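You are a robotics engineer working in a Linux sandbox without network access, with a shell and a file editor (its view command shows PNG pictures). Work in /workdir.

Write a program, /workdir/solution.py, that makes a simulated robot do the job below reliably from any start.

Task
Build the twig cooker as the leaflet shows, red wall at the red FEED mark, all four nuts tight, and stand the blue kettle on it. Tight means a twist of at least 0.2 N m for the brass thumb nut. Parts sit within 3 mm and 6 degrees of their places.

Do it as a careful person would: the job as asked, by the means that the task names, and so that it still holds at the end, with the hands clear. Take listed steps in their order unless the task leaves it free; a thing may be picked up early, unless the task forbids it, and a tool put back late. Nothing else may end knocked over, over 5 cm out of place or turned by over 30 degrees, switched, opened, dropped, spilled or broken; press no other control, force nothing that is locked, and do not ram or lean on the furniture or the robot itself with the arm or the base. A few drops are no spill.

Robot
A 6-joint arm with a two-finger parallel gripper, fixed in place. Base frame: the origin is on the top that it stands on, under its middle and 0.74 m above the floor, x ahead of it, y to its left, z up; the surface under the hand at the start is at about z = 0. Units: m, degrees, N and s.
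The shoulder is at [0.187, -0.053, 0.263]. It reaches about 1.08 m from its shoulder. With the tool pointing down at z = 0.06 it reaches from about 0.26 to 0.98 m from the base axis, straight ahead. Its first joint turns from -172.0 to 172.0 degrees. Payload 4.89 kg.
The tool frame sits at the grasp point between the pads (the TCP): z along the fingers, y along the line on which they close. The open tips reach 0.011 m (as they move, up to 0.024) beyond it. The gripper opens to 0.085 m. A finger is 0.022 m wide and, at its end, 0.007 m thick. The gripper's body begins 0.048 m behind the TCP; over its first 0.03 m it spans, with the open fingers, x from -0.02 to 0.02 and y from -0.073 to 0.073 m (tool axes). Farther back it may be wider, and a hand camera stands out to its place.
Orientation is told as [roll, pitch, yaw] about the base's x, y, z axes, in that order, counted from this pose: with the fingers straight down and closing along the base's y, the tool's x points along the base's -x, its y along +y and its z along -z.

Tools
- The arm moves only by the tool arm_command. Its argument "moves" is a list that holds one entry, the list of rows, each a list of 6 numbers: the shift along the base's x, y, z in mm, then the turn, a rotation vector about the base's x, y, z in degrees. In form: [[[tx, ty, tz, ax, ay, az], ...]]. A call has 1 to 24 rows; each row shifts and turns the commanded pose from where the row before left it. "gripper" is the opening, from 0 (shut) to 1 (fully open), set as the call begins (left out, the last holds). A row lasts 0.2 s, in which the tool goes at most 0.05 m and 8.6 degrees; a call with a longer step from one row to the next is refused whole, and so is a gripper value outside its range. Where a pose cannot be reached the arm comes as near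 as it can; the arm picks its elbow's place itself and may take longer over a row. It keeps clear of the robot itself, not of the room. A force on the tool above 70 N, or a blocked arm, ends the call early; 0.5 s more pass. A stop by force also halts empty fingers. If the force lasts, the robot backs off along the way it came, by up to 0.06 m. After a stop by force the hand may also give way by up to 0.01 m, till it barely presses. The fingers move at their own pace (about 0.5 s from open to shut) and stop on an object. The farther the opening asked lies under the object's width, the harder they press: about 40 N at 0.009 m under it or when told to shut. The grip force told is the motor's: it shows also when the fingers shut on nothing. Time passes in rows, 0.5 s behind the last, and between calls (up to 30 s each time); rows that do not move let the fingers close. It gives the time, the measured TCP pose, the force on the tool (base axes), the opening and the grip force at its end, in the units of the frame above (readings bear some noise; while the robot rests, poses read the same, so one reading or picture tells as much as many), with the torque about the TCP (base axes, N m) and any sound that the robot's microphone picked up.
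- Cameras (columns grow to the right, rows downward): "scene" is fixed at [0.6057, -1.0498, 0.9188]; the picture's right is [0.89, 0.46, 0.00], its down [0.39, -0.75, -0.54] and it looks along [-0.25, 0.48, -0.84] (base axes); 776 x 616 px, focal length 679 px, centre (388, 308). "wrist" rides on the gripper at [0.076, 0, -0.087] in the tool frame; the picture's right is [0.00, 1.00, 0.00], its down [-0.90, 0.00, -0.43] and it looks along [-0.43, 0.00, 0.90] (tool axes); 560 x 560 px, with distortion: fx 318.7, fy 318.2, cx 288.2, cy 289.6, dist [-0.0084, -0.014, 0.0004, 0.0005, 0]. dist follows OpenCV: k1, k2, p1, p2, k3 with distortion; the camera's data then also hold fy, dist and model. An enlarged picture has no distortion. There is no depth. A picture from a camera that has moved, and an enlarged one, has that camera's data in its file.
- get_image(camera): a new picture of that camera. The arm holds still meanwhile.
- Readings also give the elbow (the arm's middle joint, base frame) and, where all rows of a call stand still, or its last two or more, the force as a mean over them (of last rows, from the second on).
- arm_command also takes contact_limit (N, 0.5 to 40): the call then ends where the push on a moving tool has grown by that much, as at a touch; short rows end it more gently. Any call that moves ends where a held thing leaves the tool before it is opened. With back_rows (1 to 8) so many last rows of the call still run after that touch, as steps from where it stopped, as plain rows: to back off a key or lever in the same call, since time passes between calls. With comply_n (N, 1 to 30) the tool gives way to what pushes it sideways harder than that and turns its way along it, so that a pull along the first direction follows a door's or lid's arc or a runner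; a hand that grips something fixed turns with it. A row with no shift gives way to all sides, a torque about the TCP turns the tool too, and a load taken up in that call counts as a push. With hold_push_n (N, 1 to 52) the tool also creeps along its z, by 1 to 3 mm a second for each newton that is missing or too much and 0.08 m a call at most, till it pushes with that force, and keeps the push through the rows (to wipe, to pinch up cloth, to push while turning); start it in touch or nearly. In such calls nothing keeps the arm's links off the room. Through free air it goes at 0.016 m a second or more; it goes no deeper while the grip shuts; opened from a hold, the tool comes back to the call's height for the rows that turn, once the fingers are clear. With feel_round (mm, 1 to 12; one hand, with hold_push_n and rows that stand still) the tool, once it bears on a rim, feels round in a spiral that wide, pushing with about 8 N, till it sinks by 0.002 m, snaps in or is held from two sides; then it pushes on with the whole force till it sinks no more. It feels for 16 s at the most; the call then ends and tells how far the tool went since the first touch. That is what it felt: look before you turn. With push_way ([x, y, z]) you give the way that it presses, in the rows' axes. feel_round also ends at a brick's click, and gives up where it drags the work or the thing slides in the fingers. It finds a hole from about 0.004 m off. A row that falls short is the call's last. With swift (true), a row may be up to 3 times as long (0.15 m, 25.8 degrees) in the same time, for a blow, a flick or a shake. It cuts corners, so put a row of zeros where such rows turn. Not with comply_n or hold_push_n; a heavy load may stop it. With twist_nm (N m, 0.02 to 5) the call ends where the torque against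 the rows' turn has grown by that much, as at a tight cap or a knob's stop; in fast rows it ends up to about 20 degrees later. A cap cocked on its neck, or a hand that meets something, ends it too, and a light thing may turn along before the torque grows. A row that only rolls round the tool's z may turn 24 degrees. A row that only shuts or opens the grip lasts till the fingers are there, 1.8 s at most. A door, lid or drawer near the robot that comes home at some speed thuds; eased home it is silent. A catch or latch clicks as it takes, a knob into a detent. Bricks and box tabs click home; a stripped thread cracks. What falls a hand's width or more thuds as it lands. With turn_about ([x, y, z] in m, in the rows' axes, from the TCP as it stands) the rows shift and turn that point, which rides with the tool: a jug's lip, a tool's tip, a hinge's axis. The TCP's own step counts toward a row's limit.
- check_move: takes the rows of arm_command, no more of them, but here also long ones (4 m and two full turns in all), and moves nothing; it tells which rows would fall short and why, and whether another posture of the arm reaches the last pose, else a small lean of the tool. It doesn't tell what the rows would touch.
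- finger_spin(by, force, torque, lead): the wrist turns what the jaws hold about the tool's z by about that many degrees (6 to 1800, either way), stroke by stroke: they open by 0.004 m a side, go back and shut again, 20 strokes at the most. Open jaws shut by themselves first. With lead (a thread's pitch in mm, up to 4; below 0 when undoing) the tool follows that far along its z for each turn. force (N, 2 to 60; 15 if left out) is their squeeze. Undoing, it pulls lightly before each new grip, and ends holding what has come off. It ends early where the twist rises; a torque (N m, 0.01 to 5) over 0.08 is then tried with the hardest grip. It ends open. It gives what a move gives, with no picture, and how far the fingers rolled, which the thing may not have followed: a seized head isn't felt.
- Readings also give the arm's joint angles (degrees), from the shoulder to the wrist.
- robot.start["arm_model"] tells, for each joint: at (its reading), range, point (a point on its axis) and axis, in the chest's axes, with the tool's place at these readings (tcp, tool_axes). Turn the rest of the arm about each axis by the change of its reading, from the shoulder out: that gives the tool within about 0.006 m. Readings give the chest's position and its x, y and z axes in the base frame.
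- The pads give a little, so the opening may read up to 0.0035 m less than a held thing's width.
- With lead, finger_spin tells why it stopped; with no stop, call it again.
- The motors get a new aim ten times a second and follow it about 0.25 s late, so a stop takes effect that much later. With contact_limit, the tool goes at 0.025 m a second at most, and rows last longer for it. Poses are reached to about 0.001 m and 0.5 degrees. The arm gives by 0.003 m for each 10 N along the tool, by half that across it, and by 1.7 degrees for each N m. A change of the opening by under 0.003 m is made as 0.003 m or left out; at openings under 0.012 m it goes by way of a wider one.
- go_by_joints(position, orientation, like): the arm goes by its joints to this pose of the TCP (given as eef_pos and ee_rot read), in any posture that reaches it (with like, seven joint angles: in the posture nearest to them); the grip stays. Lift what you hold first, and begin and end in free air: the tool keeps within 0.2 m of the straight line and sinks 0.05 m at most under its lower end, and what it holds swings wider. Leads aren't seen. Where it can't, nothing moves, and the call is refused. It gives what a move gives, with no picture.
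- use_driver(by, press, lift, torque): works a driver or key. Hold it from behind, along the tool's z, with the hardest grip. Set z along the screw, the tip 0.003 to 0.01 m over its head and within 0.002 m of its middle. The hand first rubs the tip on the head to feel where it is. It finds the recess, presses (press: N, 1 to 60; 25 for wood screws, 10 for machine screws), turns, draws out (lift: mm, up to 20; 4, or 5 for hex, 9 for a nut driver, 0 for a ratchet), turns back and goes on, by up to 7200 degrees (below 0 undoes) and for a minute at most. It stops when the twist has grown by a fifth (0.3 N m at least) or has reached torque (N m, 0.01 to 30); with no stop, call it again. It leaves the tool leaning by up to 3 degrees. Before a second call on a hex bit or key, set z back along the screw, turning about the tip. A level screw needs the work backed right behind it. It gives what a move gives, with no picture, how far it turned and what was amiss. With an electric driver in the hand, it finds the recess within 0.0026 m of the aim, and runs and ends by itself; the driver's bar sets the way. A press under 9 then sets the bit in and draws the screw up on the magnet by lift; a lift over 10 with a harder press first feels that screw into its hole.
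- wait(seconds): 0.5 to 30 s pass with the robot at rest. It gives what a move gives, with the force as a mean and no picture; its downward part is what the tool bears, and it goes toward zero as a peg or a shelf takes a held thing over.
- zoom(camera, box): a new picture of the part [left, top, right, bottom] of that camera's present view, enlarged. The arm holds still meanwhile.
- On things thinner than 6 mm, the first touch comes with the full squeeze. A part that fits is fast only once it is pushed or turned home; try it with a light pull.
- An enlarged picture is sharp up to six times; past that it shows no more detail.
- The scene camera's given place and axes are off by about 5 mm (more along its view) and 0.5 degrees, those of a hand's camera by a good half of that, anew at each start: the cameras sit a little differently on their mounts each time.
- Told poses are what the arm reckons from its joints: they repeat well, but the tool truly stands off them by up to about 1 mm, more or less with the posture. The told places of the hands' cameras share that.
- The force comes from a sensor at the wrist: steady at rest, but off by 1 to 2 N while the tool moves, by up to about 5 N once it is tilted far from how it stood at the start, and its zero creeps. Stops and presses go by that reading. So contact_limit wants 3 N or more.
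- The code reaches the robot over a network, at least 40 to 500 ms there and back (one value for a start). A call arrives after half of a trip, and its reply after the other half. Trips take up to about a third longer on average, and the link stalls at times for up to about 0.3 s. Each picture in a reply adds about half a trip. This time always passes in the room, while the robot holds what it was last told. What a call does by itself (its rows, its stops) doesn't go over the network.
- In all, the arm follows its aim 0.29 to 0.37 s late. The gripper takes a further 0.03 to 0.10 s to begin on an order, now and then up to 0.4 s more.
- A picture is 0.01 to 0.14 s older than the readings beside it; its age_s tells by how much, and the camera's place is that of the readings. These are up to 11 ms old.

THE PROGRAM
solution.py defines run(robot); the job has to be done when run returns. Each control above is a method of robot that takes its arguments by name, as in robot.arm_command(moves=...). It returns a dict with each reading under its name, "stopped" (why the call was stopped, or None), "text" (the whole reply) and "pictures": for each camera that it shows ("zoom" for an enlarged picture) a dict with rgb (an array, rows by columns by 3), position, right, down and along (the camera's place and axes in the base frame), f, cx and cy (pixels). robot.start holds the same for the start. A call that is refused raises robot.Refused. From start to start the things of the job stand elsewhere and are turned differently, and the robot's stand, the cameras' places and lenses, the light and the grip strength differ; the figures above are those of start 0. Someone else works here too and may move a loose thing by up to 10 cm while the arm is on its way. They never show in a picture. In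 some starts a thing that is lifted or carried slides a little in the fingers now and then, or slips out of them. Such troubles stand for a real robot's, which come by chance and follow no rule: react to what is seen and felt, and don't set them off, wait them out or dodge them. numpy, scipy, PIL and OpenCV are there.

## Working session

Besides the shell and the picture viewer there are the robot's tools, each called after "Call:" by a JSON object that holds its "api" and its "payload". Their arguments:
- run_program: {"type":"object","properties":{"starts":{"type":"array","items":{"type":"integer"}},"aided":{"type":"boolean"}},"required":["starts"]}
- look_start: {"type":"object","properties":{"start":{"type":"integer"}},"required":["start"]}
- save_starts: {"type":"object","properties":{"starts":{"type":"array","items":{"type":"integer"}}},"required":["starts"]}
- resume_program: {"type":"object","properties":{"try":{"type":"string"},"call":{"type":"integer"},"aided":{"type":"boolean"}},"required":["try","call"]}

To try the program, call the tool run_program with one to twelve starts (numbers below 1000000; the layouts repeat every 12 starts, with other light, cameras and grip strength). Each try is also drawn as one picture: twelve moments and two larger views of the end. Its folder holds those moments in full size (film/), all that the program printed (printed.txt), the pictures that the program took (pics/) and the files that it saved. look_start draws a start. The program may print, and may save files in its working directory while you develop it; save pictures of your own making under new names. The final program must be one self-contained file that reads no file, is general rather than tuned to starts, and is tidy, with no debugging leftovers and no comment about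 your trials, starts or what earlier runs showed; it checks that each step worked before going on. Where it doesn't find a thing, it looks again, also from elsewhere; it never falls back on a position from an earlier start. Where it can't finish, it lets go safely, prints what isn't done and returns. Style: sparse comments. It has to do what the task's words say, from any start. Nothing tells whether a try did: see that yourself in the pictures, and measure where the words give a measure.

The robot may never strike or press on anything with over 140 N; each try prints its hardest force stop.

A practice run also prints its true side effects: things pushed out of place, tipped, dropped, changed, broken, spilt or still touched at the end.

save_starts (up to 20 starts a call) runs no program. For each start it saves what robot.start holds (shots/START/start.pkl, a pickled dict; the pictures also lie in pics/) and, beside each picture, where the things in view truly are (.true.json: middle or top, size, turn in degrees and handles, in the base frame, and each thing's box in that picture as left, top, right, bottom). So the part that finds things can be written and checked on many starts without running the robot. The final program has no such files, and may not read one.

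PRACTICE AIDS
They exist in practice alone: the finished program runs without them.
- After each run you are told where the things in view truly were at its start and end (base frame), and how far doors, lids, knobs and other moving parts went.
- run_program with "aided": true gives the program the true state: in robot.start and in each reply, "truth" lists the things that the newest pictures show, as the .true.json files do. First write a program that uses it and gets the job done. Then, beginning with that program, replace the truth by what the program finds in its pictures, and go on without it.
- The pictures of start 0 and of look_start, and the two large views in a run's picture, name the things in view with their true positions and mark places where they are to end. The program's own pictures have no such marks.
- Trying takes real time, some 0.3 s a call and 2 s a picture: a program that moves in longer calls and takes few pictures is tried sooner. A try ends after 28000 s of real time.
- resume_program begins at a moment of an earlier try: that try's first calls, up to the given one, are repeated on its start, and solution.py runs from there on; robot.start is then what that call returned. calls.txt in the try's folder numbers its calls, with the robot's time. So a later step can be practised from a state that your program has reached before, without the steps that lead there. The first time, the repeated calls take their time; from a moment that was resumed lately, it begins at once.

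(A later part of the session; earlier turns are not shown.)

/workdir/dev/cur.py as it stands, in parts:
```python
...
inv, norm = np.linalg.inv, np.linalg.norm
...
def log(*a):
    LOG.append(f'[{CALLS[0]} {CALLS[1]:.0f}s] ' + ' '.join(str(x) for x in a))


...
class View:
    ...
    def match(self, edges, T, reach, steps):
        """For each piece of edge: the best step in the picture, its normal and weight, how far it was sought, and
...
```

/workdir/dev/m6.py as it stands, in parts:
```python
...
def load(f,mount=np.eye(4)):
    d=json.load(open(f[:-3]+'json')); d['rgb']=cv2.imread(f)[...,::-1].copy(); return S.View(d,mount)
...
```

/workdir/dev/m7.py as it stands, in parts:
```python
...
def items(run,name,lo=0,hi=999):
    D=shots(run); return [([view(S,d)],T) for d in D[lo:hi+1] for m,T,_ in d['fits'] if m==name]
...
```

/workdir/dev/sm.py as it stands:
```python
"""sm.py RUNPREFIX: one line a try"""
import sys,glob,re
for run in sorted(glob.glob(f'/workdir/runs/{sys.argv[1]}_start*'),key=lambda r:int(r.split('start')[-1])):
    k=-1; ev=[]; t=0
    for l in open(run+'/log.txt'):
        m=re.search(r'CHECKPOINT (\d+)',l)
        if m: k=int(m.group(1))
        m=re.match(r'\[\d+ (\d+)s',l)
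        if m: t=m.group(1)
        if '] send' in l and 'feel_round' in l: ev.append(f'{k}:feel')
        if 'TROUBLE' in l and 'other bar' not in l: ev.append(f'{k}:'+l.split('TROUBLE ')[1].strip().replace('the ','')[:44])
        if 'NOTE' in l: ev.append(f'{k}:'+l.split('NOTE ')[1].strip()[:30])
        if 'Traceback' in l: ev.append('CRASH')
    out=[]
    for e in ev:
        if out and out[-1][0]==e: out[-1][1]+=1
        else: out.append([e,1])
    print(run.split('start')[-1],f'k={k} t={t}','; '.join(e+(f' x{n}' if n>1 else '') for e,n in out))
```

Call:
{"api": "run_program", "payload": {"starts": [204,205,206,207,208,209,210,211,212,213,214,215], "aided": true}}

```text
start 204: the program ran to its end; ended at 1242 s after 648 calls; force stops 0; side effects: none; picture: runs/024_start204/film.png
truly, at the start (base frame, m): cooker hearth middle [0.278, -0.517, 0.065], turned 85.0 degrees; grooved post middle [0.353, -0.955, 0.062], turned 62.0 degrees; grooved post middle [0.377, -0.911, 0.062], turned 62.0 degrees; grooved post middle [0.292, -0.922, 0.062], turned 62.0 degrees; grooved post middle [0.315, -0.878, 0.062], turned 62.0 degrees; feed wall middle [0.393, -0.727, 0.06], turned 86.0 degrees; vented wall middle [0.343, -0.723, 0.06], turned 86.0 degrees; vented wall middle [0.293, -0.719, 0.06], turned 86.0 degrees; vented wall middle [0.243, -0.715, 0.06], turned 86.0 degrees; ash pan middle [0.446, -0.292, 0.012], turned 84.0 degrees; fire grate middle [0.448, -0.118, 0.014], turned 95.0 degrees; top plate middle [0.239, -0.276, 0.01], turned 87.0 degrees; pot bar middle [0.493, -0.735, 0.022], turned 86.0 degrees; pot bar middle [0.444, -0.731, 0.022], turned 86.0 degrees; blue billy kettle middle [0.198, -0.107, 0.06], turned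 167.0 degrees; brass thumb nut middle [0.503, -0.608, 0.009], turned 83.0 degrees
truly, at the end (base frame, m): cooker hearth middle [0.277, -0.516, 0.065], turned 85.0 degrees; grooved post middle [0.326, -0.586, 0.062], turned -4.0 degrees; grooved post middle [0.336, -0.456, 0.062], turned 86.0 degrees; grooved post middle [0.207, -0.445, 0.062], turned -5.0 degrees; grooved post middle [0.196, -0.575, 0.062], turned 86.0 degrees; feed wall middle [0.332, -0.521, 0.062], turned 85.0 degrees; vented wall middle [0.271, -0.451, 0.062], turned 175.0 degrees; vented wall middle [0.26, -0.581, 0.062], turned 175.0 degrees; vented wall middle [0.201, -0.51, 0.062], turned 86.0 degrees; ash pan middle [0.267, -0.515, 0.024], turned 50.0 degrees; fire grate middle [0.266, -0.516, 0.044], turned 85.0 degrees; top plate middle [0.267, -0.515, 0.121], turned 85.0 degrees; pot bar middle [0.266, -0.515, 0.135], turned 85.0 degrees; pot bar middle [0.266, -0.515, 0.135], turned 175.0 degrees; blue billy kettle middle [0.267, -0.504, 0.206], turned 86.0 degrees; brass thumb nut middle [0.326, -0.586, 0.124], turned 35.0 degrees

start 205: the program ran to its end; ended at 1617 s after 735 calls; force stops 0; side effects: none; picture: runs/024_start205/film.png
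truly, at the start (base frame, m): cooker hearth middle [0.309, -0.528, 0.065], turned 75.0 degrees; grooved post middle [0.358, -0.946, 0.062], turned 81.0 degrees; grooved post middle [0.366, -0.897, 0.062], turned 81.0 degrees; grooved post middle [0.289, -0.936, 0.062], turned 81.0 degrees; grooved post middle [0.297, -0.886, 0.062], turned 81.0 degrees; feed wall middle [0.385, -0.761, 0.06], turned 92.0 degrees; vented wall middle [0.335, -0.763, 0.06], turned 92.0 degrees; vented wall middle [0.285, -0.764, 0.06], turned 92.0 degrees; vented wall middle [0.235, -0.766, 0.06], turned 92.0 degrees; ash pan middle [0.429, -0.313, 0.012], turned 73.0 degrees; fire grate middle [0.429, -0.127, 0.014], turned 85.0 degrees; top plate middle [0.261, -0.284, 0.01], turned 92.0 degrees; pot bar middle [0.486, -0.758, 0.022], turned 92.0 degrees; pot bar middle [0.436, -0.76, 0.022], turned 92.0 degrees; blue billy kettle middle [0.25, -0.092, 0.06], turned 161.0 degrees; brass thumb nut middle [0.496, -0.598, 0.009], turned 87.0 degrees
truly, at the end (base frame, m): cooker hearth middle [0.309, -0.527, 0.065], turned 75.0 degrees; grooved post middle [0.343, -0.604, 0.062], turned -14.0 degrees; grooved post middle [0.252, -0.444, 0.062], turned 74.0 degrees; grooved post middle [0.378, -0.478, 0.062], turned 75.0 degrees; vented wall middle [0.315, -0.461, 0.062], turned 164.0 degrees; vented wall middle [0.281, -0.588, 0.062], turned 164.0 degrees; ash pan middle [0.299, -0.524, 0.024], turned 43.0 degrees; top plate middle [0.298, -0.524, 0.121], turned 165.0 degrees; pot bar middle [0.298, -0.524, 0.135], turned 75.0 degrees; pot bar middle [0.298, -0.524, 0.135], turned 165.0 degrees; blue billy kettle middle [0.301, -0.513, 0.206], turned 75.0 degrees; brass thumb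 nut middle [0.378, -0.479, 0.124], turned 28.0 degrees; brass thumb nut middle [0.343, -0.604, 0.124], turned 107.0 degrees; brass thumb nut middle [0.253, -0.444, 0.124], turned 71.0 degrees; brass thumb nut middle [0.218, -0.57, 0.124], turned 2.0 degrees; cooker leaflet middle [0.022, -0.534, 0.133], turned 99.0 degrees
stopped in row 8: the held thing left the tool; the commanded pose is now the measured one; trying again
the nut is not where it was; trying again
the nut is not where it was; trying again
the nut had fallen over; trying again

start 206: the program ran to its end; ended at 1163 s after 613 calls; force stops 0; side effects: none; picture: runs/024_start206/film.png
truly, at the start (base frame, m): cooker hearth middle [0.506, -0.31, 0.065], turned 8.0 degrees; grooved post middle [0.083, -0.489, 0.062], turned 9.0 degrees; grooved post middle [0.133, -0.481, 0.062], turned 9.0 degrees; grooved post middle [0.072, -0.42, 0.062], turned 9.0 degrees; grooved post middle [0.121, -0.412, 0.062], turned 9.0 degrees; feed wall middle [0.241, -0.401, 0.06], turned 3.0 degrees; vented wall middle [0.238, -0.351, 0.06], turned 3.0 degrees; vented wall middle [0.235, -0.302, 0.06], turned 3.0 degrees; vented wall middle [0.232, -0.252, 0.06], turned 3.0 degrees; ash pan middle [0.684, -0.443, 0.012], turned 2.0 degrees; fire grate middle [0.835, -0.45, 0.014], turned 12.0 degrees; top plate middle [0.713, -0.235, 0.01], turned -1.0 degrees; pot bar middle [0.246, -0.502, 0.022], turned 3.0 degrees; pot bar middle [0.243, -0.452, 0.022], turned 3.0 degrees; blue billy kettle middle [0.89, -0.28, 0.06], turned 72.0 degrees; brass thumb nut middle [0.36, -0.416, 0.009], turned 6.0 degrees
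truly, at the end (base frame, m): cooker hearth middle [0.506, -0.309, 0.065], turned 9.0 degrees; grooved post middle [0.578, -0.353, 0.062], turned 98.0 degrees; grooved post middle [0.449, -0.372, 0.062], turned 9.0 degrees; grooved post middle [0.43, -0.243, 0.062], turned 98.0 degrees; grooved post middle [0.558, -0.224, 0.062], turned 9.0 degrees; feed wall middle [0.514, -0.362, 0.062], turned 8.0 degrees; vented wall middle [0.569, -0.288, 0.062], turned -81.0 degrees; vented wall middle [0.439, -0.307, 0.062], turned -82.0 degrees; fire grate middle [0.504, -0.299, 0.044], turned 9.0 degrees; top plate middle [0.504, -0.298, 0.121], turned 8.0 degrees; pot bar middle [0.505, -0.298, 0.135], turned 9.0 degrees; pot bar middle [0.504, -0.298, 0.135], turned -82.0 degrees; blue billy kettle middle [0.514, -0.297, 0.206], turned 9.0 degrees; brass thumb nut middle [0.43, -0.244, 0.124], turned -39.0 degrees; brass thumb nut middle [0.559, -0.224, 0.124], turned -80.0 degrees; brass thumb nut middle [0.578, -0.353, 0.124], turned -41.0 degrees
the grate is not where it was; trying again

start 207: the program ran to its end; ended at 1170 s after 628 calls; force stops 0; side effects: none; picture: runs/024_start207/film.png
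truly, at the start (base frame, m): cooker hearth middle [0.554, 0.098, 0.065], turned 47.0 degrees; grooved post middle [0.33, -0.225, 0.062], turned 49.0 degrees; grooved post middle [0.362, -0.187, 0.062], turned 49.0 degrees; grooved post middle [0.276, -0.179, 0.062], turned 49.0 degrees; grooved post middle [0.309, -0.141, 0.062], turned 49.0 degrees; feed wall middle [0.419, -0.069, 0.06], turned 37.0 degrees; vented wall middle [0.389, -0.029, 0.06], turned 37.0 degrees; vented wall middle [0.359, 0.011, 0.06], turned 37.0 degrees; vented wall middle [0.329, 0.051, 0.06], turned 37.0 degrees; ash pan middle [0.821, 0.166, 0.012], turned 49.0 degrees; fire grate middle [0.872, 0.338, 0.014], turned 20.0 degrees; top plate middle [0.66, 0.303, 0.01], turned 48.0 degrees; pot bar middle [0.48, -0.15, 0.022], turned 37.0 degrees; pot bar middle [0.45, -0.11, 0.022], turned 37.0 degrees; blue billy kettle middle [0.728, 0.491, 0.06], turned 135.0 degrees; brass thumb nut middle [0.606, -0.088, 0.009], turned 35.0 degrees
truly, at the end (base frame, m): cooker hearth middle [0.553, 0.098, 0.065], turned 46.0 degrees; grooved post middle [0.637, 0.108, 0.062], turned 137.0 degrees; grooved post middle [0.547, 0.014, 0.062], turned 47.0 degrees; grooved post middle [0.543, 0.197, 0.062], turned 136.0 degrees; feed wall middle [0.593, 0.061, 0.062], turned 46.0 degrees; vented wall middle [0.59, 0.152, 0.062], turned -44.0 degrees; ash pan middle [0.546, 0.107, 0.024], turned 18.0 degrees; fire grate middle [0.545, 0.106, 0.044], turned 47.0 degrees; top plate middle [0.545, 0.105, 0.121], turned 46.0 degrees; pot bar middle [0.544, 0.105, 0.135], turned 47.0 degrees; pot bar middle [0.544, 0.105, 0.135], turned -43.0 degrees; blue billy kettle middle [0.552, 0.114, 0.206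], turned 47.0 degrees; brass thumb nut middle [0.453, 0.103, 0.124], turned 22.0 degrees; brass thumb nut middle [0.543, 0.197, 0.124], turned 137.0 degrees; brass thumb nut middle [0.637, 0.108, 0.124], turned 47.0 degrees; brass thumb nut middle [0.547, 0.014, 0.124], turned -31.0 degrees
the arm did not get to [0.715 0.531 0.061]: stopped in row 21: the force on the tool changed by as much as was asked; the commanded pose now lies on the row's line, as far along as the tool got; trying again
the arm did not get to [0.711 0.528 0.061]: stopped in row 21: the force on the tool changed by as much as was asked; the commanded pose now lies on the row's line, as far along as the tool got; trying again
this is the other bar; trying again

start 208: the program ran to its end; ended at 1239 s after 631 calls; force stops 0; side effects: none; picture: runs/024_start208/film.png
truly, at the start (base frame, m): cooker hearth middle [0.316, -0.539, 0.065], turned 83.0 degrees; grooved post middle [0.314, -0.902, 0.062], turned 100.0 degrees; grooved post middle [0.305, -0.852, 0.062], turned 100.0 degrees; grooved post middle [0.245, -0.914, 0.062], turned 100.0 degrees; grooved post middle [0.236, -0.865, 0.062], turned 100.0 degrees; feed wall middle [0.32, -0.722, 0.06], turned 85.0 degrees; vented wall middle [0.27, -0.718, 0.06], turned 85.0 degrees; vented wall middle [0.22, -0.714, 0.06], turned 85.0 degrees; vented wall middle [0.17, -0.71, 0.06], turned 85.0 degrees; ash pan middle [0.409, -0.331, 0.012], turned 91.0 degrees; fire grate middle [0.457, -0.166, 0.014], turned 82.0 degrees; top plate middle [0.226, -0.326, 0.01], turned 88.0 degrees; pot bar middle [0.42, -0.73, 0.022], turned 85.0 degrees; pot bar middle [0.371, -0.726, 0.022], turned 85.0 degrees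; blue billy kettle middle [0.271, -0.122, 0.06], turned -170.0 degrees; brass thumb nut middle [0.483, -0.67, 0.009], turned 126.0 degrees
truly, at the end (base frame, m): cooker hearth middle [0.315, -0.538, 0.065], turned 83.0 degrees; grooved post middle [0.361, -0.609, 0.062], turned 85.0 degrees; grooved post middle [0.377, -0.48, 0.062], turned 83.0 degrees; grooved post middle [0.232, -0.594, 0.062], turned 84.0 degrees; feed wall middle [0.368, -0.545, 0.062], turned 83.0 degrees; vented wall middle [0.296, -0.602, 0.062], turned 173.0 degrees; ash pan middle [0.305, -0.537, 0.024], turned 62.0 degrees; fire grate middle [0.304, -0.537, 0.044], turned 83.0 degrees; top plate middle [0.304, -0.536, 0.121], turned 83.0 degrees; pot bar middle [0.304, -0.536, 0.135], turned 83.0 degrees; pot bar middle [0.303, -0.536, 0.135], turned 173.0 degrees; blue billy kettle middle [0.305, -0.526, 0.206], turned 83.0 degrees; brass thumb nut middle [0.361, -0.609, 0.124], turned 51.0 degrees; brass thumb nut middle [0.377, -0.48, 0.124], turned 64.0 degrees; brass thumb nut middle [0.248, -0.465, 0.124], turned 61.0 degrees; brass thumb nut middle [0.232, -0.594, 0.124], turned 45.0 degrees
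the arm did not get to [ 0.457 -0.167  0.197]: stopped in row 6: the held thing left the tool; the commanded pose is now the measured one; trying again

start 209: the program ran to its end; ended at 1202 s after 609 calls; force stops 0; side effects: none; picture: runs/024_start209/film.png
truly, at the start (base frame, m): cooker hearth middle [0.547, 0.148, 0.065], turned 40.0 degrees; grooved post middle [0.332, -0.212, 0.062], turned 34.0 degrees; grooved post middle [0.373, -0.184, 0.062], turned 34.0 degrees; grooved post middle [0.292, -0.154, 0.062], turned 34.0 degrees; grooved post middle [0.334, -0.126, 0.062], turned 34.0 degrees; feed wall middle [0.439, -0.052, 0.06], turned 44.0 degrees; vented wall middle [0.404, -0.016, 0.06], turned 44.0 degrees; vented wall middle [0.37, 0.02, 0.06], turned 44.0 degrees; vented wall middle [0.335, 0.056, 0.06], turned 44.0 degrees; ash pan middle [0.787, 0.158, 0.012], turned 49.0 degrees; fire grate middle [0.934, 0.323, 0.014], turned 55.0 degrees; top plate middle [0.698, 0.312, 0.01], turned 39.0 degrees; pot bar middle [0.508, -0.125, 0.022], turned 44.0 degrees; pot bar middle [0.474, -0.089, 0.022], turned 44.0 degrees; blue billy kettle middle [0.756, 0.505, 0.06], turned 128.0 degrees; brass thumb nut middle [0.636, 0.032, 0.009], turned 24.0 degrees
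truly, at the end (base frame, m): cooker hearth middle [0.546, 0.148, 0.065], turned 40.0 degrees; grooved post middle [0.631, 0.148, 0.062], turned -141.0 degrees; grooved post middle [0.531, 0.065, 0.062], turned 40.0 degrees; grooved post middle [0.448, 0.165, 0.062], turned 40.0 degrees; grooved post middle [0.547, 0.248, 0.062], turned 130.0 degrees; feed wall middle [0.581, 0.107, 0.062], turned 40.0 degrees; vented wall middle [0.59, 0.198, 0.062], turned -50.0 degrees; vented wall middle [0.49, 0.115, 0.062], turned -50.0 degrees; vented wall middle [0.497, 0.207, 0.062], turned 40.0 degrees; ash pan middle [0.539, 0.156, 0.024], turned 83.0 degrees; fire grate middle [0.539, 0.156, 0.044], turned 40.0 degrees; top plate middle [0.539, 0.156, 0.121], turned 40.0 degrees; pot bar middle [0.539, 0.156, 0.135], turned 40.0 degrees; pot bar middle [0.539, 0.156, 0.135], turned -50.0 degrees; blue billy kettle middle [0.547, 0.163, 0.206], turned 40.0 degrees; brass thumb nut middle [0.547, 0.248, 0.124], turned -77.0 degrees

start 210: the program ran to its end; ended at 1333 s after 704 calls; force stops 0; side effects: none; picture: runs/024_start210/film.png
truly, at the start (base frame, m): cooker hearth middle [0.324, -0.52, 0.065], turned 97.0 degrees; grooved post middle [0.37, -0.939, 0.062], turned 72.0 degrees; grooved post middle [0.385, -0.891, 0.062], turned 72.0 degrees; grooved post middle [0.303, -0.918, 0.062], turned 72.0 degrees; grooved post middle [0.318, -0.87, 0.062], turned 72.0 degrees; feed wall middle [0.398, -0.741, 0.06], turned 97.0 degrees; vented wall middle [0.349, -0.747, 0.06], turned 97.0 degrees; vented wall middle [0.299, -0.753, 0.06], turned 97.0 degrees; vented wall middle [0.249, -0.76, 0.06], turned 97.0 degrees; ash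 pan middle [0.462, -0.314, 0.012], turned 85.0 degrees; fire grate middle [0.416, -0.128, 0.014], turned 83.0 degrees; top plate middle [0.239, -0.307, 0.01], turned 107.0 degrees; pot bar middle [0.499, -0.729, 0.022], turned 97.0 degrees; pot bar middle [0.449, -0.735, 0.022], turned 97.0 degrees; blue billy kettle middle [0.24, -0.138, 0.06], turned 179.0 degrees; brass thumb nut middle [0.472, -0.601, 0.009], turned 88.0 degrees
truly, at the end (base frame, m): cooker hearth middle [0.323, -0.519, 0.065], turned 97.0 degrees; grooved post middle [0.384, -0.577, 0.062], turned 6.0 degrees; grooved post middle [0.369, -0.448, 0.062], turned 96.0 degrees; grooved post middle [0.255, -0.592, 0.062], turned 96.0 degrees; feed wall middle [0.377, -0.513, 0.062], turned 97.0 degrees; vented wall middle [0.305, -0.455, 0.062], turned -173.0 degrees; vented wall middle [0.32, -0.584, 0.062], turned -173.0 degrees; vented wall middle [0.248, -0.527, 0.062], turned 97.0 degrees; ash pan middle [0.312, -0.52, 0.024], turned 56.0 degrees; fire grate middle [0.313, -0.52, 0.044], turned 92.0 degrees; top plate middle [0.312, -0.519, 0.121], turned -173.0 degrees; pot bar middle [0.313, -0.52, 0.135], turned 97.0 degrees; pot bar middle [0.313, -0.52, 0.135], turned -174.0 degrees; blue billy kettle middle [0.311, -0.509, 0.206], turned 97.0 degrees; brass thumb nut middle [0.384, -0.577, 0.124], turned 37.0 degrees; brass thumb nut middle [0.369, -0.448, 0.124], turned 79.0 degrees
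the ash pan is not where it was; trying again
the arm did not get to [ 0.199 -0.285  0.19 ]: stopped in row 6: the held thing left the tool; the commanded pose is now the measured one; trying again
the top plate is not where it was; trying again
stopped in row 6: the held thing left the tool; the commanded pose is now the measured one; trying again

start 211: the program ran to its end; ended at 1315 s after 702 calls; force stops 0; side effects: none; picture: runs/024_start211/film.png
truly, at the start (base frame, m): cooker hearth middle [0.323, -0.534, 0.065], turned 97.0 degrees; grooved post middle [0.426, -0.9, 0.062], turned 101.0 degrees; grooved post middle [0.416, -0.85, 0.062], turned 101.0 degrees; grooved post middle [0.357, -0.913, 0.062], turned 101.0 degrees; grooved post middle [0.347, -0.863, 0.062], turned 101.0 degrees; feed wall middle [0.378, -0.72, 0.06], turned 98.0 degrees; vented wall middle [0.329, -0.727, 0.06], turned 98.0 degrees; vented wall middle [0.279, -0.734, 0.06], turned 98.0 degrees; vented wall middle [0.23, -0.741, 0.06], turned 98.0 degrees; ash pan middle [0.441, -0.304, 0.012], turned 84.0 degrees; fire grate middle [0.46, -0.15, 0.014], turned 78.0 degrees; top plate middle [0.235, -0.319, 0.01], turned 79.0 degrees; pot bar middle [0.479, -0.706, 0.022], turned 98.0 degrees; pot bar middle [0.429, -0.713, 0.022], turned 98.0 degrees; blue billy kettle middle [0.299, -0.125, 0.06], turned -179.0 degrees; brass thumb nut middle [0.496, -0.612, 0.009], turned 85.0 degrees
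truly, at the end (base frame, m): cooker hearth middle [0.323, -0.534, 0.065], turned 97.0 degrees; grooved post middle [0.384, -0.592, 0.062], turned 97.0 degrees; grooved post middle [0.24, -0.478, 0.062], turned 97.0 degrees; grooved post middle [0.369, -0.463, 0.062], turned 97.0 degrees; grooved post middle [0.255, -0.607, 0.062], turned 97.0 degrees; feed wall middle [0.377, -0.528, 0.062], turned 97.0 degrees; vented wall middle [0.319, -0.6, 0.062], turned -173.0 degrees; vented wall middle [0.304, -0.47, 0.062], turned -173.0 degrees; ash pan middle [0.313, -0.535, 0.024], turned 51.0 degrees; fire grate middle [0.312, -0.535, 0.044], turned 96.0 degrees; top plate middle [0.313, -0.534, 0.121], turned 96.0 degrees; pot bar middle [0.312, -0.534, 0.135], turned 96.0 degrees; pot bar middle [0.312, -0.534, 0.135], turned -173.0 degrees; blue billy kettle middle [0.311, -0.524, 0.206], turned 97.0 degrees; brass thumb nut middle [0.369, -0.463, 0.124], turned 74.0 degrees; brass thumb nut middle [0.384, -0.592, 0.124], turned 59.0 degrees
the vented wall is not where it was; trying again
the arm did not get to [ 0.42  -0.398  0.192]: stopped in row 4: the held thing left the tool; the commanded pose is now the measured one; trying again
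the nut is not where it was; trying again

start 212: the program ran to its end; ended at 1250 s after 636 calls; force stops 0; side effects: none; picture: runs/024_start212/film.png
truly, at the start (base frame, m): cooker hearth middle [0.296, -0.52, 0.065], turned 77.0 degrees; grooved post middle [0.38, -0.939, 0.062], turned 69.0 degrees; grooved post middle [0.398, -0.893, 0.062], turned 69.0 degrees; grooved post middle [0.314, -0.914, 0.062], turned 69.0 degrees; grooved post middle [0.332, -0.867, 0.062], turned 69.0 degrees; feed wall middle [0.379, -0.745, 0.06], turned 99.0 degrees; vented wall middle [0.33, -0.753, 0.06], turned 99.0 degrees; vented wall middle [0.28, -0.761, 0.06], turned 99.0 degrees; vented wall middle [0.231, -0.769, 0.06], turned 99.0 degrees; ash pan middle [0.43, -0.321, 0.012], turned 75.0 degrees; fire grate middle [0.419, -0.12, 0.014], turned 103.0 degrees; top plate middle [0.237, -0.3, 0.01], turned 75.0 degrees; pot bar middle [0.479, -0.728, 0.022], turned 99.0 degrees; pot bar middle [0.43, -0.736, 0.022], turned 99.0 degrees; blue billy kettle middle [0.212, -0.092, 0.06], turned -166.0 degrees; brass thumb nut middle [0.499, -0.631, 0.009], turned 87.0 degrees
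truly, at the end (base frame, m): cooker hearth middle [0.296, -0.518, 0.065], turned 77.0 degrees; grooved post middle [0.334, -0.594, 0.062], turned -12.0 degrees; grooved post middle [0.363, -0.467, 0.062], turned 76.0 degrees; grooved post middle [0.236, -0.438, 0.062], turned 78.0 degrees; grooved post middle [0.207, -0.565, 0.062], turned 77.0 degrees; feed wall middle [0.348, -0.531, 0.062], turned 77.0 degrees; vented wall middle [0.299, -0.452, 0.062], turned 167.0 degrees; vented wall middle [0.27, -0.58, 0.062], turned 167.0 degrees; ash pan middle [0.285, -0.515, 0.024], turned 37.0 degrees; fire grate middle [0.284, -0.516, 0.044], turned 73.0 degrees; top plate middle [0.285, -0.516, 0.121], turned 77.0 degrees; pot bar middle [0.285, -0.517, 0.135], turned 77.0 degrees; pot bar middle [0.284, -0.516, 0.135], turned 168.0 degrees; blue billy kettle middle [0.287, -0.506, 0.206], turned 78.0 degrees; brass thumb nut middle [0.335, -0.594, 0.124], turned 75.0 degrees; brass thumb nut middle [0.363, -0.467, 0.124], turned 3.0 degrees
the ash pan is not where it was; trying again

start 213: the program ran to its end; ended at 1261 s after 627 calls; force stops 0; side effects: none; picture: runs/024_start213/film.png
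truly, at the start (base frame, m): cooker hearth middle [0.289, -0.531, 0.065], turned 104.0 degrees; grooved post middle [0.281, -0.898, 0.062], turned 99.0 degrees; grooved post middle [0.273, -0.849, 0.062], turned 99.0 degrees; grooved post middle [0.212, -0.909, 0.062], turned 99.0 degrees; grooved post middle [0.204, -0.86, 0.062], turned 99.0 degrees; feed wall middle [0.345, -0.735, 0.06], turned 83.0 degrees; vented wall middle [0.295, -0.728, 0.06], turned 83.0 degrees; vented wall middle [0.246, -0.722, 0.06], turned 83.0 degrees; vented wall middle [0.196, -0.715, 0.06], turned 83.0 degrees; ash pan middle [0.4, -0.316, 0.012], turned 90.0 degrees; fire grate middle [0.435, -0.122, 0.014], turned 79.0 degrees; top plate middle [0.227, -0.301, 0.01], turned 73.0 degrees; pot bar middle [0.445, -0.748, 0.022], turned 83.0 degrees; pot bar middle [0.395, -0.741, 0.022], turned 83.0 degrees; blue billy kettle middle [0.231, -0.085, 0.06], turned 153.0 degrees; brass thumb nut middle [0.469, -0.635, 0.009], turned 87.0 degrees
truly, at the end (base frame, m): cooker hearth middle [0.288, -0.531, 0.065], turned 104.0 degrees; grooved post middle [0.356, -0.581, 0.062], turned 105.0 degrees; grooved post middle [0.199, -0.485, 0.062], turned 104.0 degrees; grooved post middle [0.325, -0.455, 0.062], turned 104.0 degrees; grooved post middle [0.23, -0.612, 0.062], turned 104.0 degrees; feed wall middle [0.341, -0.519, 0.062], turned 104.0 degrees; vented wall middle [0.261, -0.471, 0.062], turned 14.0 degrees; vented wall middle [0.292, -0.597, 0.062], turned 14.0 degrees; ash pan middle [0.276, -0.533, 0.024], turned 58.0 degrees; fire grate middle [0.278, -0.533, 0.044], turned 103.0 degrees; top plate middle [0.277, -0.533, 0.121], turned 14.0 degrees; pot bar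 middle [0.277, -0.533, 0.135], turned 104.0 degrees; pot bar middle [0.276, -0.533, 0.135], turned 14.0 degrees; blue billy kettle middle [0.275, -0.522, 0.206], turned 104.0 degrees; brass thumb nut middle [0.356, -0.581, 0.124], turned 76.0 degrees; brass thumb nut middle [0.325, -0.455, 0.124], turned 76.0 degrees

start 214: the program ran to its end; ended at 1297 s after 620 calls; force stops 0; side effects: none; picture: runs/024_start214/film.png
truly, at the start (base frame, m): cooker hearth middle [0.293, -0.542, 0.065], turned 85.0 degrees; grooved post middle [0.319, -0.915, 0.062], turned 97.0 degrees; grooved post middle [0.313, -0.866, 0.062], turned 97.0 degrees; grooved post middle [0.25, -0.924, 0.062], turned 97.0 degrees; grooved post middle [0.243, -0.875, 0.062], turned 97.0 degrees; feed wall middle [0.361, -0.732, 0.06], turned 103.0 degrees; vented wall middle [0.312, -0.743, 0.06], turned 103.0 degrees; vented wall middle [0.263, -0.754, 0.06], turned 103.0 degrees; vented wall middle [0.215, -0.765, 0.06], turned 103.0 degrees; ash pan middle [0.42, -0.311, 0.012], turned 102.0 degrees; fire grate middle [0.456, -0.132, 0.014], turned 76.0 degrees; top plate middle [0.246, -0.288, 0.01], turned 95.0 degrees; pot bar middle [0.46, -0.71, 0.022], turned 103.0 degrees; pot bar middle [0.411, -0.721, 0.022], turned 103.0 degrees; blue billy kettle middle [0.198, -0.089, 0.06], turned -158.0 degrees; brass thumb nut middle [0.46, -0.611, 0.009], turned 82.0 degrees
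truly, at the end (base frame, m): cooker hearth middle [0.293, -0.54, 0.065], turned 85.0 degrees; grooved post middle [0.341, -0.61, 0.062], turned 85.0 degrees; grooved post middle [0.353, -0.481, 0.062], turned 85.0 degrees; grooved post middle [0.212, -0.599, 0.062], turned 84.0 degrees; feed wall middle [0.347, -0.546, 0.062], turned 85.0 degrees; vented wall middle [0.277, -0.605, 0.062], turned 175.0 degrees; fire grate middle [0.282, -0.539, 0.044], turned 85.0 degrees; top plate middle [0.282, -0.539, 0.121], turned 85.0 degrees; pot bar middle [0.283, -0.539, 0.135], turned 85.0 degrees; pot bar middle [0.283, -0.54, 0.135], turned 175.0 degrees; blue billy kettle middle [0.283, -0.529, 0.206], turned 86.0 degrees; brass thumb nut middle [0.341, -0.61, 0.124], turned 68.0 degrees; brass thumb nut middle [0.353, -0.481, 0.124], turned 64.0 degrees; brass thumb nut middle [0.223, -0.469, 0.124], turned 169.0 degrees; brass thumb nut middle [0.212, -0.598, 0.124], turned 50.0 degrees; cooker leaflet middle [0.007, -0.582, 0.133], turned 81.0 degrees

start 215: the program ran to its end; ended at 1135 s after 644 calls; force stops 0; side effects: none; picture: runs/024_start215/film.png
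truly, at the start (base frame, m): cooker hearth middle [0.305, -0.512, 0.065], turned 115.0 degrees; grooved post middle [0.371, -0.902, 0.062], turned 117.0 degrees; grooved post middle [0.348, -0.857, 0.062], turned 117.0 degrees; grooved post middle [0.308, -0.934, 0.062], turned 117.0 degrees; grooved post middle [0.286, -0.889, 0.062], turned 117.0 degrees; feed wall middle [0.343, -0.736, 0.06], turned 94.0 degrees; vented wall middle [0.293, -0.74, 0.06], turned 94.0 degrees; vented wall middle [0.244, -0.744, 0.06], turned 94.0 degrees; vented wall middle [0.194, -0.748, 0.06], turned 94.0 degrees; ash pan middle [0.44, -0.315, 0.012], turned 90.0 degrees; fire grate middle [0.456, -0.174, 0.014], turned 81.0 degrees; top plate middle [0.255, -0.282, 0.01], turned 96.0 degrees; pot bar middle [0.444, -0.728, 0.022], turned 94.0 degrees; pot bar middle [0.394, -0.732, 0.022], turned 94.0 degrees; blue billy kettle middle [0.214, -0.095, 0.06], turned 160.0 degrees; brass thumb nut middle [0.494, -0.617, 0.009], turned 97.0 degrees
truly, at the end (base frame, m): cooker hearth middle [0.305, -0.512, 0.065], turned 115.0 degrees; grooved post middle [0.326, -0.429, 0.062], turned 115.0 degrees; grooved post middle [0.264, -0.603, 0.062], turned 116.0 degrees; grooved post middle [0.382, -0.547, 0.062], turned 116.0 degrees; grooved post middle [0.208, -0.485, 0.062], turned 117.0 degrees; feed wall middle [0.354, -0.489, 0.062], turned 115.0 degrees; vented wall middle [0.267, -0.457, 0.062], turned 25.0 degrees; vented wall middle [0.323, -0.576, 0.062], turned 25.0 degrees; ash pan middle [0.294, -0.517, 0.024], turned 66.0 degrees; fire grate middle [0.295, -0.517, 0.044], turned 110.0 degrees; top plate middle [0.296, -0.517, 0.121], turned 25.0 degrees; pot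 bar middle [0.296, -0.517, 0.135], turned 115.0 degrees; pot bar middle [0.296, -0.517, 0.135], turned 25.0 degrees; blue billy kettle middle [0.29, -0.506, 0.206], turned 115.0 degrees; brass thumb nut middle [0.382, -0.547, 0.124], turned 78.0 degrees; brass thumb nut middle [0.326, -0.43, 0.124], turned 30.0 degrees
```

```bash
cd /workdir && python dev/sm.py 024 && grep -h "\] plan" runs/024_*/log.txt | awk '{for(i=4;i<=NF;i++) if($i ~ /^[0-9.]+$/){n=""; for(j=4;j<i;j++) n=n" "$j; if($i>m[n]) m[n]=$i; break}} END{for(k in m) print k, m[k]}'
```

```text
204 k=18 t=1242 
205 k=18 t=1616 1:stopped in row 8: held thing left tool; comm; 1:examined post [0]; 8:second look; 12:feel; 13:nut is not where it was; 13:examined nut [0]; 14:nut is not where it was; 14:examined nut [48]; 14:nut had fallen over; 14:examined nut [0]
206 k=18 t=1163 5:grate is not where it was; 6:second look
207 k=18 t=1170 4:arm did not get to [0.715 0.531 0.061]: stop; 4:arm did not get to [0.711 0.528 0.061]: stop; 12:feel
208 k=18 t=1239 5:arm did not get to [ 0.457 -0.167  0.197]: s; 12:feel
209 k=18 t=1201 12:feel
210 k=18 t=1333 4:ash pan is not where it was; 8:second look; 10:arm did not get to [ 0.199 -0.285  0.19 ]: s; 10:top plate is not where it was; 11:stopped in row 6: held thing left tool; comm; 11:examined nut [0]; 11:feel; 13:feel
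211 k=18 t=1314 8:vented wall is not where it was; 8:examined vented wall []; 8:second look; 9:feel; 9:second look; 11:feel; 12:arm did not get to [ 0.42  -0.398  0.192]: s; 12:examined nut [0]; 12:feel; 13:nut is not where it was; 13:examined nut [0]; 14:feel
212 k=18 t=1250 4:ash pan is not where it was; 5:feel; 6:second look; 13:feel; 14:feel
213 k=18 t=1261 
214 k=18 t=1296 
215 k=18 t=1135 
 nut 18.61
 bar with its notch down 8.99
 ash pan 7.61
 post 14.87
 kettle 5.22
 bar with its notch up 9.11
 top plate 0.37
 grate 9.89
 feed wall 0.73
 vented wall 2.09
```

```bash
cd /workdir && grep -n "CHECKPOINT 17" -A60 runs/024_start207/log.txt | grep -v "mean force" | cut -c1-200 | head -5; grep -n "TROUBLE" runs/024_start207/log.txt | cut -c1-120
```

```text
851:[602 1132s] CHECKPOINT 17
852-[602 1132s] plan kettle 0.81 (0.00 0.00 120.00 | 180.00 0.00 180.00) (0.00 0.00 146.50 | 0.00 0.00 0.00)
853-[603 1138s] send 24 {'gripper': 0.3529411764705882} [0.7255 0.438  0.2   ] F [-1.7 -1.2  1. ] M [0.12, -0.27, -0.02] w 0.0299 stop None
854-[604 1139s] send 3 {'gripper': 0.3529411764705882} [0.7323 0.4828 0.1979] F [-0.8 -1.3  0.5] M [0.15, -0.15, -0.01] w 0.0299 stop None
855-[605 1139s] fit kettle_edges (733.53 482.26 -1.01 | 0.00 -0.00 137.60) 0.9 shot 190  TRUE [0.2 0.7 1. ] tilt 0
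218:[137 244s] TROUBLE the arm did not get to [0.715 0.531 0.061]: stopped in row 21: the force on the tool changed by a
226:[142 255s] TROUBLE the arm did not get to [0.711 0.528 0.061]: stopped in row 21: the force on the tool changed by a
786:[554 1056s] TROUBLE this is the other bar
```

```bash
cd /workdir && grep -n -E "spot (ash pan|kettle)" runs/024_start207/log.txt | cut -c1-160 | head -40; sed -n 208,232p runs/024_start207/log.txt | cut -c1-190; echo; grep -h -E "spot ash pan" runs/024_*/log.txt | awk '{print $(NF-1), $NF}' | sort -rn | awk '$1>0.5' | tr '\n' ';'
```

```text
27:[26 40s] spot ash pan (733.04 486.14 -0.08 | 0.00 -0.00 51.83) 1.0 1.49
28:[26 40s] spot ash pan (869.39 338.58 -0.38 | 0.00 0.00 38.28) 0.88 1.4
29:[26 40s] spot ash pan (821.27 165.50 -0.03 | 0.00 -0.00 46.60) 1.0 1.37
30:[26 40s] spot ash pan (636.27 301.73 -0.05 | -0.00 -0.00 46.51) 0.16 0.29
31:[26 40s] spot ash pan (663.61 277.42 -0.11 | -0.00 -0.00 46.51) 0.15 0.28
68:[26 40s] spot kettle (734.54 482.37 -0.55 | 0.00 -0.00 135.84) 0.95 1.44
69:[26 40s] spot kettle (866.04 340.29 -0.12 | 0.00 -0.00 -35.57) 0.47 0.77
70:[26 40s] spot kettle (820.54 171.52 0.07 | 0.00 -0.00 49.74) 0.54 0.71
71:[26 40s] spot kettle (752.06 465.97 0.03 | 0.00 0.00 142.06) 0.26 0.44
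72:[26 40s] spot kettle (717.18 502.81 -0.03 | 0.00 0.00 -52.78) 0.21 0.37
234:[153 270s] spot ash pan (821.24 165.77 -0.04 | -0.00 0.00 48.86) 1.0 1.37
235:[153 270s] spot ash pan (735.06 489.51 0.23 | -0.00 -0.00 45.04) 0.49 0.89
236:[153 270s] spot ash pan (867.87 336.47 -0.29 | -0.00 0.00 49.99) 0.52 0.78
237:[153 270s] spot ash pan (730.69 488.32 0.14 | -0.00 0.00 44.21) 0.46 0.64
238:[153 270s] spot ash pan (629.42 295.57 -0.09 | -0.00 -0.00 46.47) 0.12 0.27
275:[153 270s] spot kettle (732.37 482.78 -0.80 | -0.00 -0.00 137.87) 0.92 1.35
276:[153 270s] spot kettle (862.48 332.78 -0.02 | 0.00 -0.00 14.12) 0.4 0.58
277:[153 270s] spot kettle (817.51 161.32 -0.03 | -0.00 -0.00 -159.29) 0.39 0.55
278:[153 270s] spot kettle (479.78 343.14 0.02 | -0.00 -0.00 -142.92) 0.31 0.48
279:[153 270s] spot kettle (720.68 463.12 -0.20 | -0.00 -0.00 119.22) 0.26 0.44
[132 230s]    >> arm_command mean force: [-0.44, 0.41, 0.53]
[132 230s] send 2 {'gripper': 0.4235294117647059} [0.5482 0.0137 0.1041] F [-0.5  0.4  0.5] M [-0.11, -0.07, 0.0] w 0.0355 stop None
[133 231s] send 5 {} [0.5476 0.0138 0.1834] F [-0.4  0.9  0.3] M [-0.16, -0.06, -0.01] w 0.0355 stop None
[134 231s] fit held_post_edges (548.18 14.03 10.36 | 0.17 0.04 46.83) 0.93 shot 42 placed (0.14 0.27 -1.70 | 0.10 -0.02 0.13) TRUE [-0.3  0.   1.6] tilt 0
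[134 231s] CHECKPOINT 4
[134 231s] plan ash pan 7.61 (14.49 54.09 31.00 | 180.00 0.00 165.00) (0.00 0.00 12.00 | 0.00 0.00 -60.00)
[135 239s] send 21 {'gripper': 0.22352941176470587} [0.6992 0.532  0.1827] F [-0.5  0.4  0.3] M [-0.1, -0.09, -0.01] w 0.0189 stop None
[136 239s] fit pan_edges (743.60 482.90 -0.30 | -0.00 -0.00 45.22) 0.62 shot 43  TRUE [  77.4 -316.9    0.3] tilt 0
[137 244s]    >> arm_command stopped in row 21: the force on the tool changed by as much as was asked; the commanded pose now lies on the row's line, as far along as the tool got
[137 244s] send 24 {'contact_limit': 6} [0.7112 0.5321 0.0978] F [-0.3  1.3  1.6] M [-0.16, -0.09, 0.01] w 0.0189 stop stopped in row 21: the force on the tool changed by as much as was aske
[137 244s] TROUBLE the arm did not get to [0.715 0.531 0.061]: stopped in row 21: the force on the tool changed by as much as was asked; the commanded pose now lies on the row's line, as far
[138 246s] send 9 {} [0.7107 0.5315 0.184 ] F [0.2 0.5 0.3] M [-0.1, 0.02, -0.01] w 0.0189 stop None
[139 246s] truth [('feed wall', [0.419, -0.069, 0.06], 37.0, 1), ('vented wall', [0.389, -0.029, 0.06], 37.0, 1), ('vented wall', [0.359, 0.011, 0.06], 37.0, 1), ('vented wall', [0.329, 0.05
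[139 246s] plan ash pan 7.58 (14.49 54.09 31.00 | 180.00 0.00 165.00) (0.00 0.00 12.00 | 0.00 0.00 -60.00)
[140 250s] send 1 {'gripper': 0.22352941176470587} [0.715  0.5312 0.1836] F [-0.6  0.3  0.5] M [-0.09, -0.08, -0.03] w 0.0189 stop None
[141 250s] fit pan_edges (741.65 481.24 -0.41 | -0.00 -0.00 48.34) 0.73 shot 45  TRUE [  79.4 -315.2    0.4] tilt 0
[142 255s]    >> arm_command stopped in row 21: the force on the tool changed by as much as was asked; the commanded pose now lies on the row's line, as far along as the tool got
[142 255s] send 24 {'contact_limit': 6} [0.7123 0.5297 0.0978] F [-0.4  1.8  1.9] M [-0.25, -0.13, 0.0] w 0.0189 stop stopped in row 21: the force on the tool changed by as much as was asked
[142 255s] TROUBLE the arm did not get to [0.711 0.528 0.061]: stopped in row 21: the force on the tool changed by as much as was asked; the commanded pose now lies on the row's line, as far
[143 257s] send 9 {} [0.7117 0.5296 0.1842] F [-0.3  0.7 -0.2] M [-0.13, -0.05, -0.01] w 0.0189 stop None
[144 257s] truth [('feed wall', [0.419, -0.069, 0.06], 37.0, 1), ('vented wall', [0.389, -0.029, 0.06], 37.0, 1), ('vented wall', [0.359, 0.011, 0.06], 37.0, 1), ('vented wall', [0.329, 0.05
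[145 259s] send 6 {} [0.7118 0.5296 0.3   ] F [-0.8  0.9 -0.2] M [-0.17, -0.12, 0.01] w 0.0189 stop None
[146 262s] send 10 {} [0.8225 0.3191 0.3686] F [-1.1  1.   0.7] M [-0.19, -0.14, -0.01] w 0.0189 stop None
[148 265s] send 9 {} [0.6628 0.1573 0.3687] F [0.  0.3 0.3] M [-0.08, 0.01, -0.03] w 0.0189 stop None
[150 268s] send 12 {} [ 0.4566 -0.0466  0.3687] F [-0.4 -0.5  1.2] M [0.04, -0.05, -0.03] w 0.0189 stop None

1.0 1.49;1.0 1.42;1.0 1.42;1.0 1.41;1.0 1.41;1.0 1.39;1.0 1.38;1.0 1.38;1.0 1.37;1.0 1.37;1.0 1.37;1.0 1.37;1.0 1.36;1.0 1.36;1.0 1.13;0.97 1.35;0.9 1.29;0.88 1.4;0.79 1.17;0.75 1.15;0.75 1.08;0.74 1.06;0.74 1.05;0.74 1.03;0.71 1.06;0.7 1.12;0.69 1.02;0.69 0.95;0.59 1.09;0.59 1.04;0.59 0.81;0.57 0.86;0.54 0.82;0.52 0.91;0.52 0.88;0.52 0.88;0.52 0.78;0.51 0.85;
```

```bash
cd /workdir && ls shots | head -30 | tr '\n' ' '; ls shots/0 shots/0/pics; cat > dev/t14.py <<'E'
"""margins of the first survey between true and false hits"""
import glob,re,json,pickle,numpy as np,collections
truth={}
for s in range(12):
    things=[]
    for f in glob.glob(f'/workdir/shots/{s}/pics/*.true.json'):
        d=json.load(open(f)); things+=d['things'] if isinstance(d,dict) else d
    truth[s]=[(t['name'],np.array(t['centre'])) for t in things if 'centre' in t]
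key={'post':'post','ash pan':'pan','grate':'grate','feed wall':'feed','vented wall':'vented','top plate':'plate','nut':'nut','bar with its notch down':'bar','kettle':'kettle'}
rows=collections.defaultdict(list)
for run in sorted(glob.glob('/workdir/runs/02[0-4]_*')):
    s=int(run.split('start')[-1]); first=None; c=collections.defaultdict(list)
    for l in open(run+'/log.txt'):
        m=re.match(r'\[(\d+) \d+s\] spot (.*) \((\S+) (\S+) \S+ \|.*\) (\S+) (\S+)$',l)
        if not m: continue
        first=first or m.group(1)
        if m.group(1)!=first or int(first)>60: break
        xy=np.array([float(m.group(3)),float(m.group(4))])/1000
        n,p=min(truth[s%12],key=lambda t:np.linalg.norm(t[1][:2]-xy)); d=np.linalg.norm(p[:2]-xy)
        c[m.group(2)].append((n if d<0.025 else '-',float(m.group(5)),float(m.group(6)),tuple(p.round(2))))
    for k,v in c.items():
        if k=='nut': rows[k].append((run[-3:],[(x[1],x[2]) for x in sorted(v,key=lambda x:-x[2])[3:5]])); continue
        best={}
        for x in v:
            if key[k] in x[0]: best[x[3]]=max(best.get(x[3],(0,0)),(x[2],x[1]))
        f=max([(x[2],x[1],x[0]) for x in v if key[k] not in x[0]],default=(0,0,''))
        rows[k].append((run[-3:],min(best.values(),default=(0,0)),len(best),f))
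for k,v in rows.items():
    if k=='nut': print(k,sorted(v,key=lambda r:r[1][0][1]-r[1][1][1])[:5]); continue
    print(k); [print('   ',r) for r in sorted(v,key=lambda r:r[1][0]-r[3][0])[:5]]
E
python dev/t14.py
```

```text
0 1 10 11 14 2 26 3 36 37 38 39 4 41 48 49 5 50 51 53 6 60 62 63 65 7 72 74 8 86 shots/0:
pics
start.pkl

shots/0/pics:
000_scene.json
000_scene.png
000_scene.true.json
000_wrist.json
000_wrist.png
000_wrist.true.json
post
    ('213', (1.31, 0.83), 4, (0.91, 0.61, '-'))
    ('209', (1.48, 1.0), 4, (1.07, 0.77, '-'))
    ('127', (1.45, 0.98), 4, (1.0, 0.71, '-'))
    ('150', (1.48, 1.0), 4, (1.03, 0.75, '-'))
    ('208', (1.47, 1.0), 4, (1.02, 0.75, '-'))
ash pan
    ('207', (1.37, 1.0), 1, (1.49, 1.0, 'blue billy kettle'))
    ('123', (1.43, 1.0), 1, (1.27, 0.76, 'fire grate'))
    ('108', (1.32, 0.98), 1, (1.15, 0.77, 'fire grate'))
    ('125', (1.36, 1.0), 1, (1.19, 0.7, 'blue billy kettle'))
    ('214', (1.35, 0.97), 1, (1.17, 0.79, 'fire grate'))
grate
    ('135', (1.39, 0.87), 1, (0.66, 0.43, 'blue billy kettle'))
    ('143', (1.22, 0.83), 1, (0.48, 0.33, '-'))
    ('101', (1.5, 1.0), 1, (0.69, 0.46, 'blue billy kettle'))
    ('215', (1.37, 1.0), 1, (0.55, 0.34, 'blue billy kettle'))
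    ('107', (1.38, 1.0), 1, (0.55, 0.35, 'blue billy kettle'))
feed wall
    ('125', (1.33, 0.93), 1, (1.15, 0.82, '-'))
    ('108', (1.06, 0.71), 1, (0.87, 0.6, '-'))
    ('111', (1.32, 0.89), 1, (1.09, 0.74, '-'))
    ('132', (1.3, 0.91), 1, (1.03, 0.72, '-'))
    ('120', (1.35, 0.92), 1, (1.06, 0.72, '-'))
vented wall
    ('143', (0.93, 0.58), 3, (1.32, 0.91, 'feed wall'))
    ('107', (0.86, 0.53), 3, (1.22, 0.87, 'feed wall'))
    ('215', (1.04, 0.66), 3, (1.31, 0.9, 'feed wall'))
    ('211', (0.94, 0.56), 3, (1.09, 0.81, 'feed wall'))
    ('139', (1.03, 0.64), 3, (1.06, 0.8, 'feed wall'))
top plate
    ('134', (1.45, 1.0), 1, (0.65, 0.5, '-'))
    ('206', (1.5, 1.0), 1, (0.61, 0.45, '-'))
    ('104', (1.37, 0.98), 1, (0.48, 0.33, '-'))
    ('205', (1.42, 0.99), 1, (0.49, 0.33, '-'))
    ('209', (1.35, 0.93), 1, (0.41, 0.25, '-'))
nut [('106', [(1.0, 1.45), (0.48, 0.59)]), ('111', [(1.0, 1.48), (0.46, 0.61)]), ('204', [(1.0, 1.5), (0.48, 0.62)]), ('123', [(1.0, 1.5), (0.38, 0.59)]), ('214', [(0.92, 1.41), (0.38, 0.49)])]
bar with its notch down
    ('127', (1.38, 0.95), 2, (1.18, 0.75, 'vented wall'))
    ('211', (1.46, 0.97), 2, (1.15, 0.78, '-'))
    ('120', (1.46, 1.0), 2, (1.11, 0.77, 'feed wall'))
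    ('141', (1.47, 1.0), 2, (1.08, 0.7, '-'))
    ('208', (1.43, 0.97), 2, (1.01, 0.7, '-'))
kettle
    ('214', (1.12, 0.77), 1, (0.58, 0.41, 'ash pan'))
    ('106', (1.12, 0.77), 1, (0.54, 0.29, 'fire grate'))
    ('142', (1.14, 0.79), 1, (0.55, 0.38, 'ash pan'))
    ('140', (1.25, 0.86), 1, (0.66, 0.44, 'fire grate'))
    ('108', (1.16, 0.82), 1, (0.56, 0.32, 'fire grate'))
```

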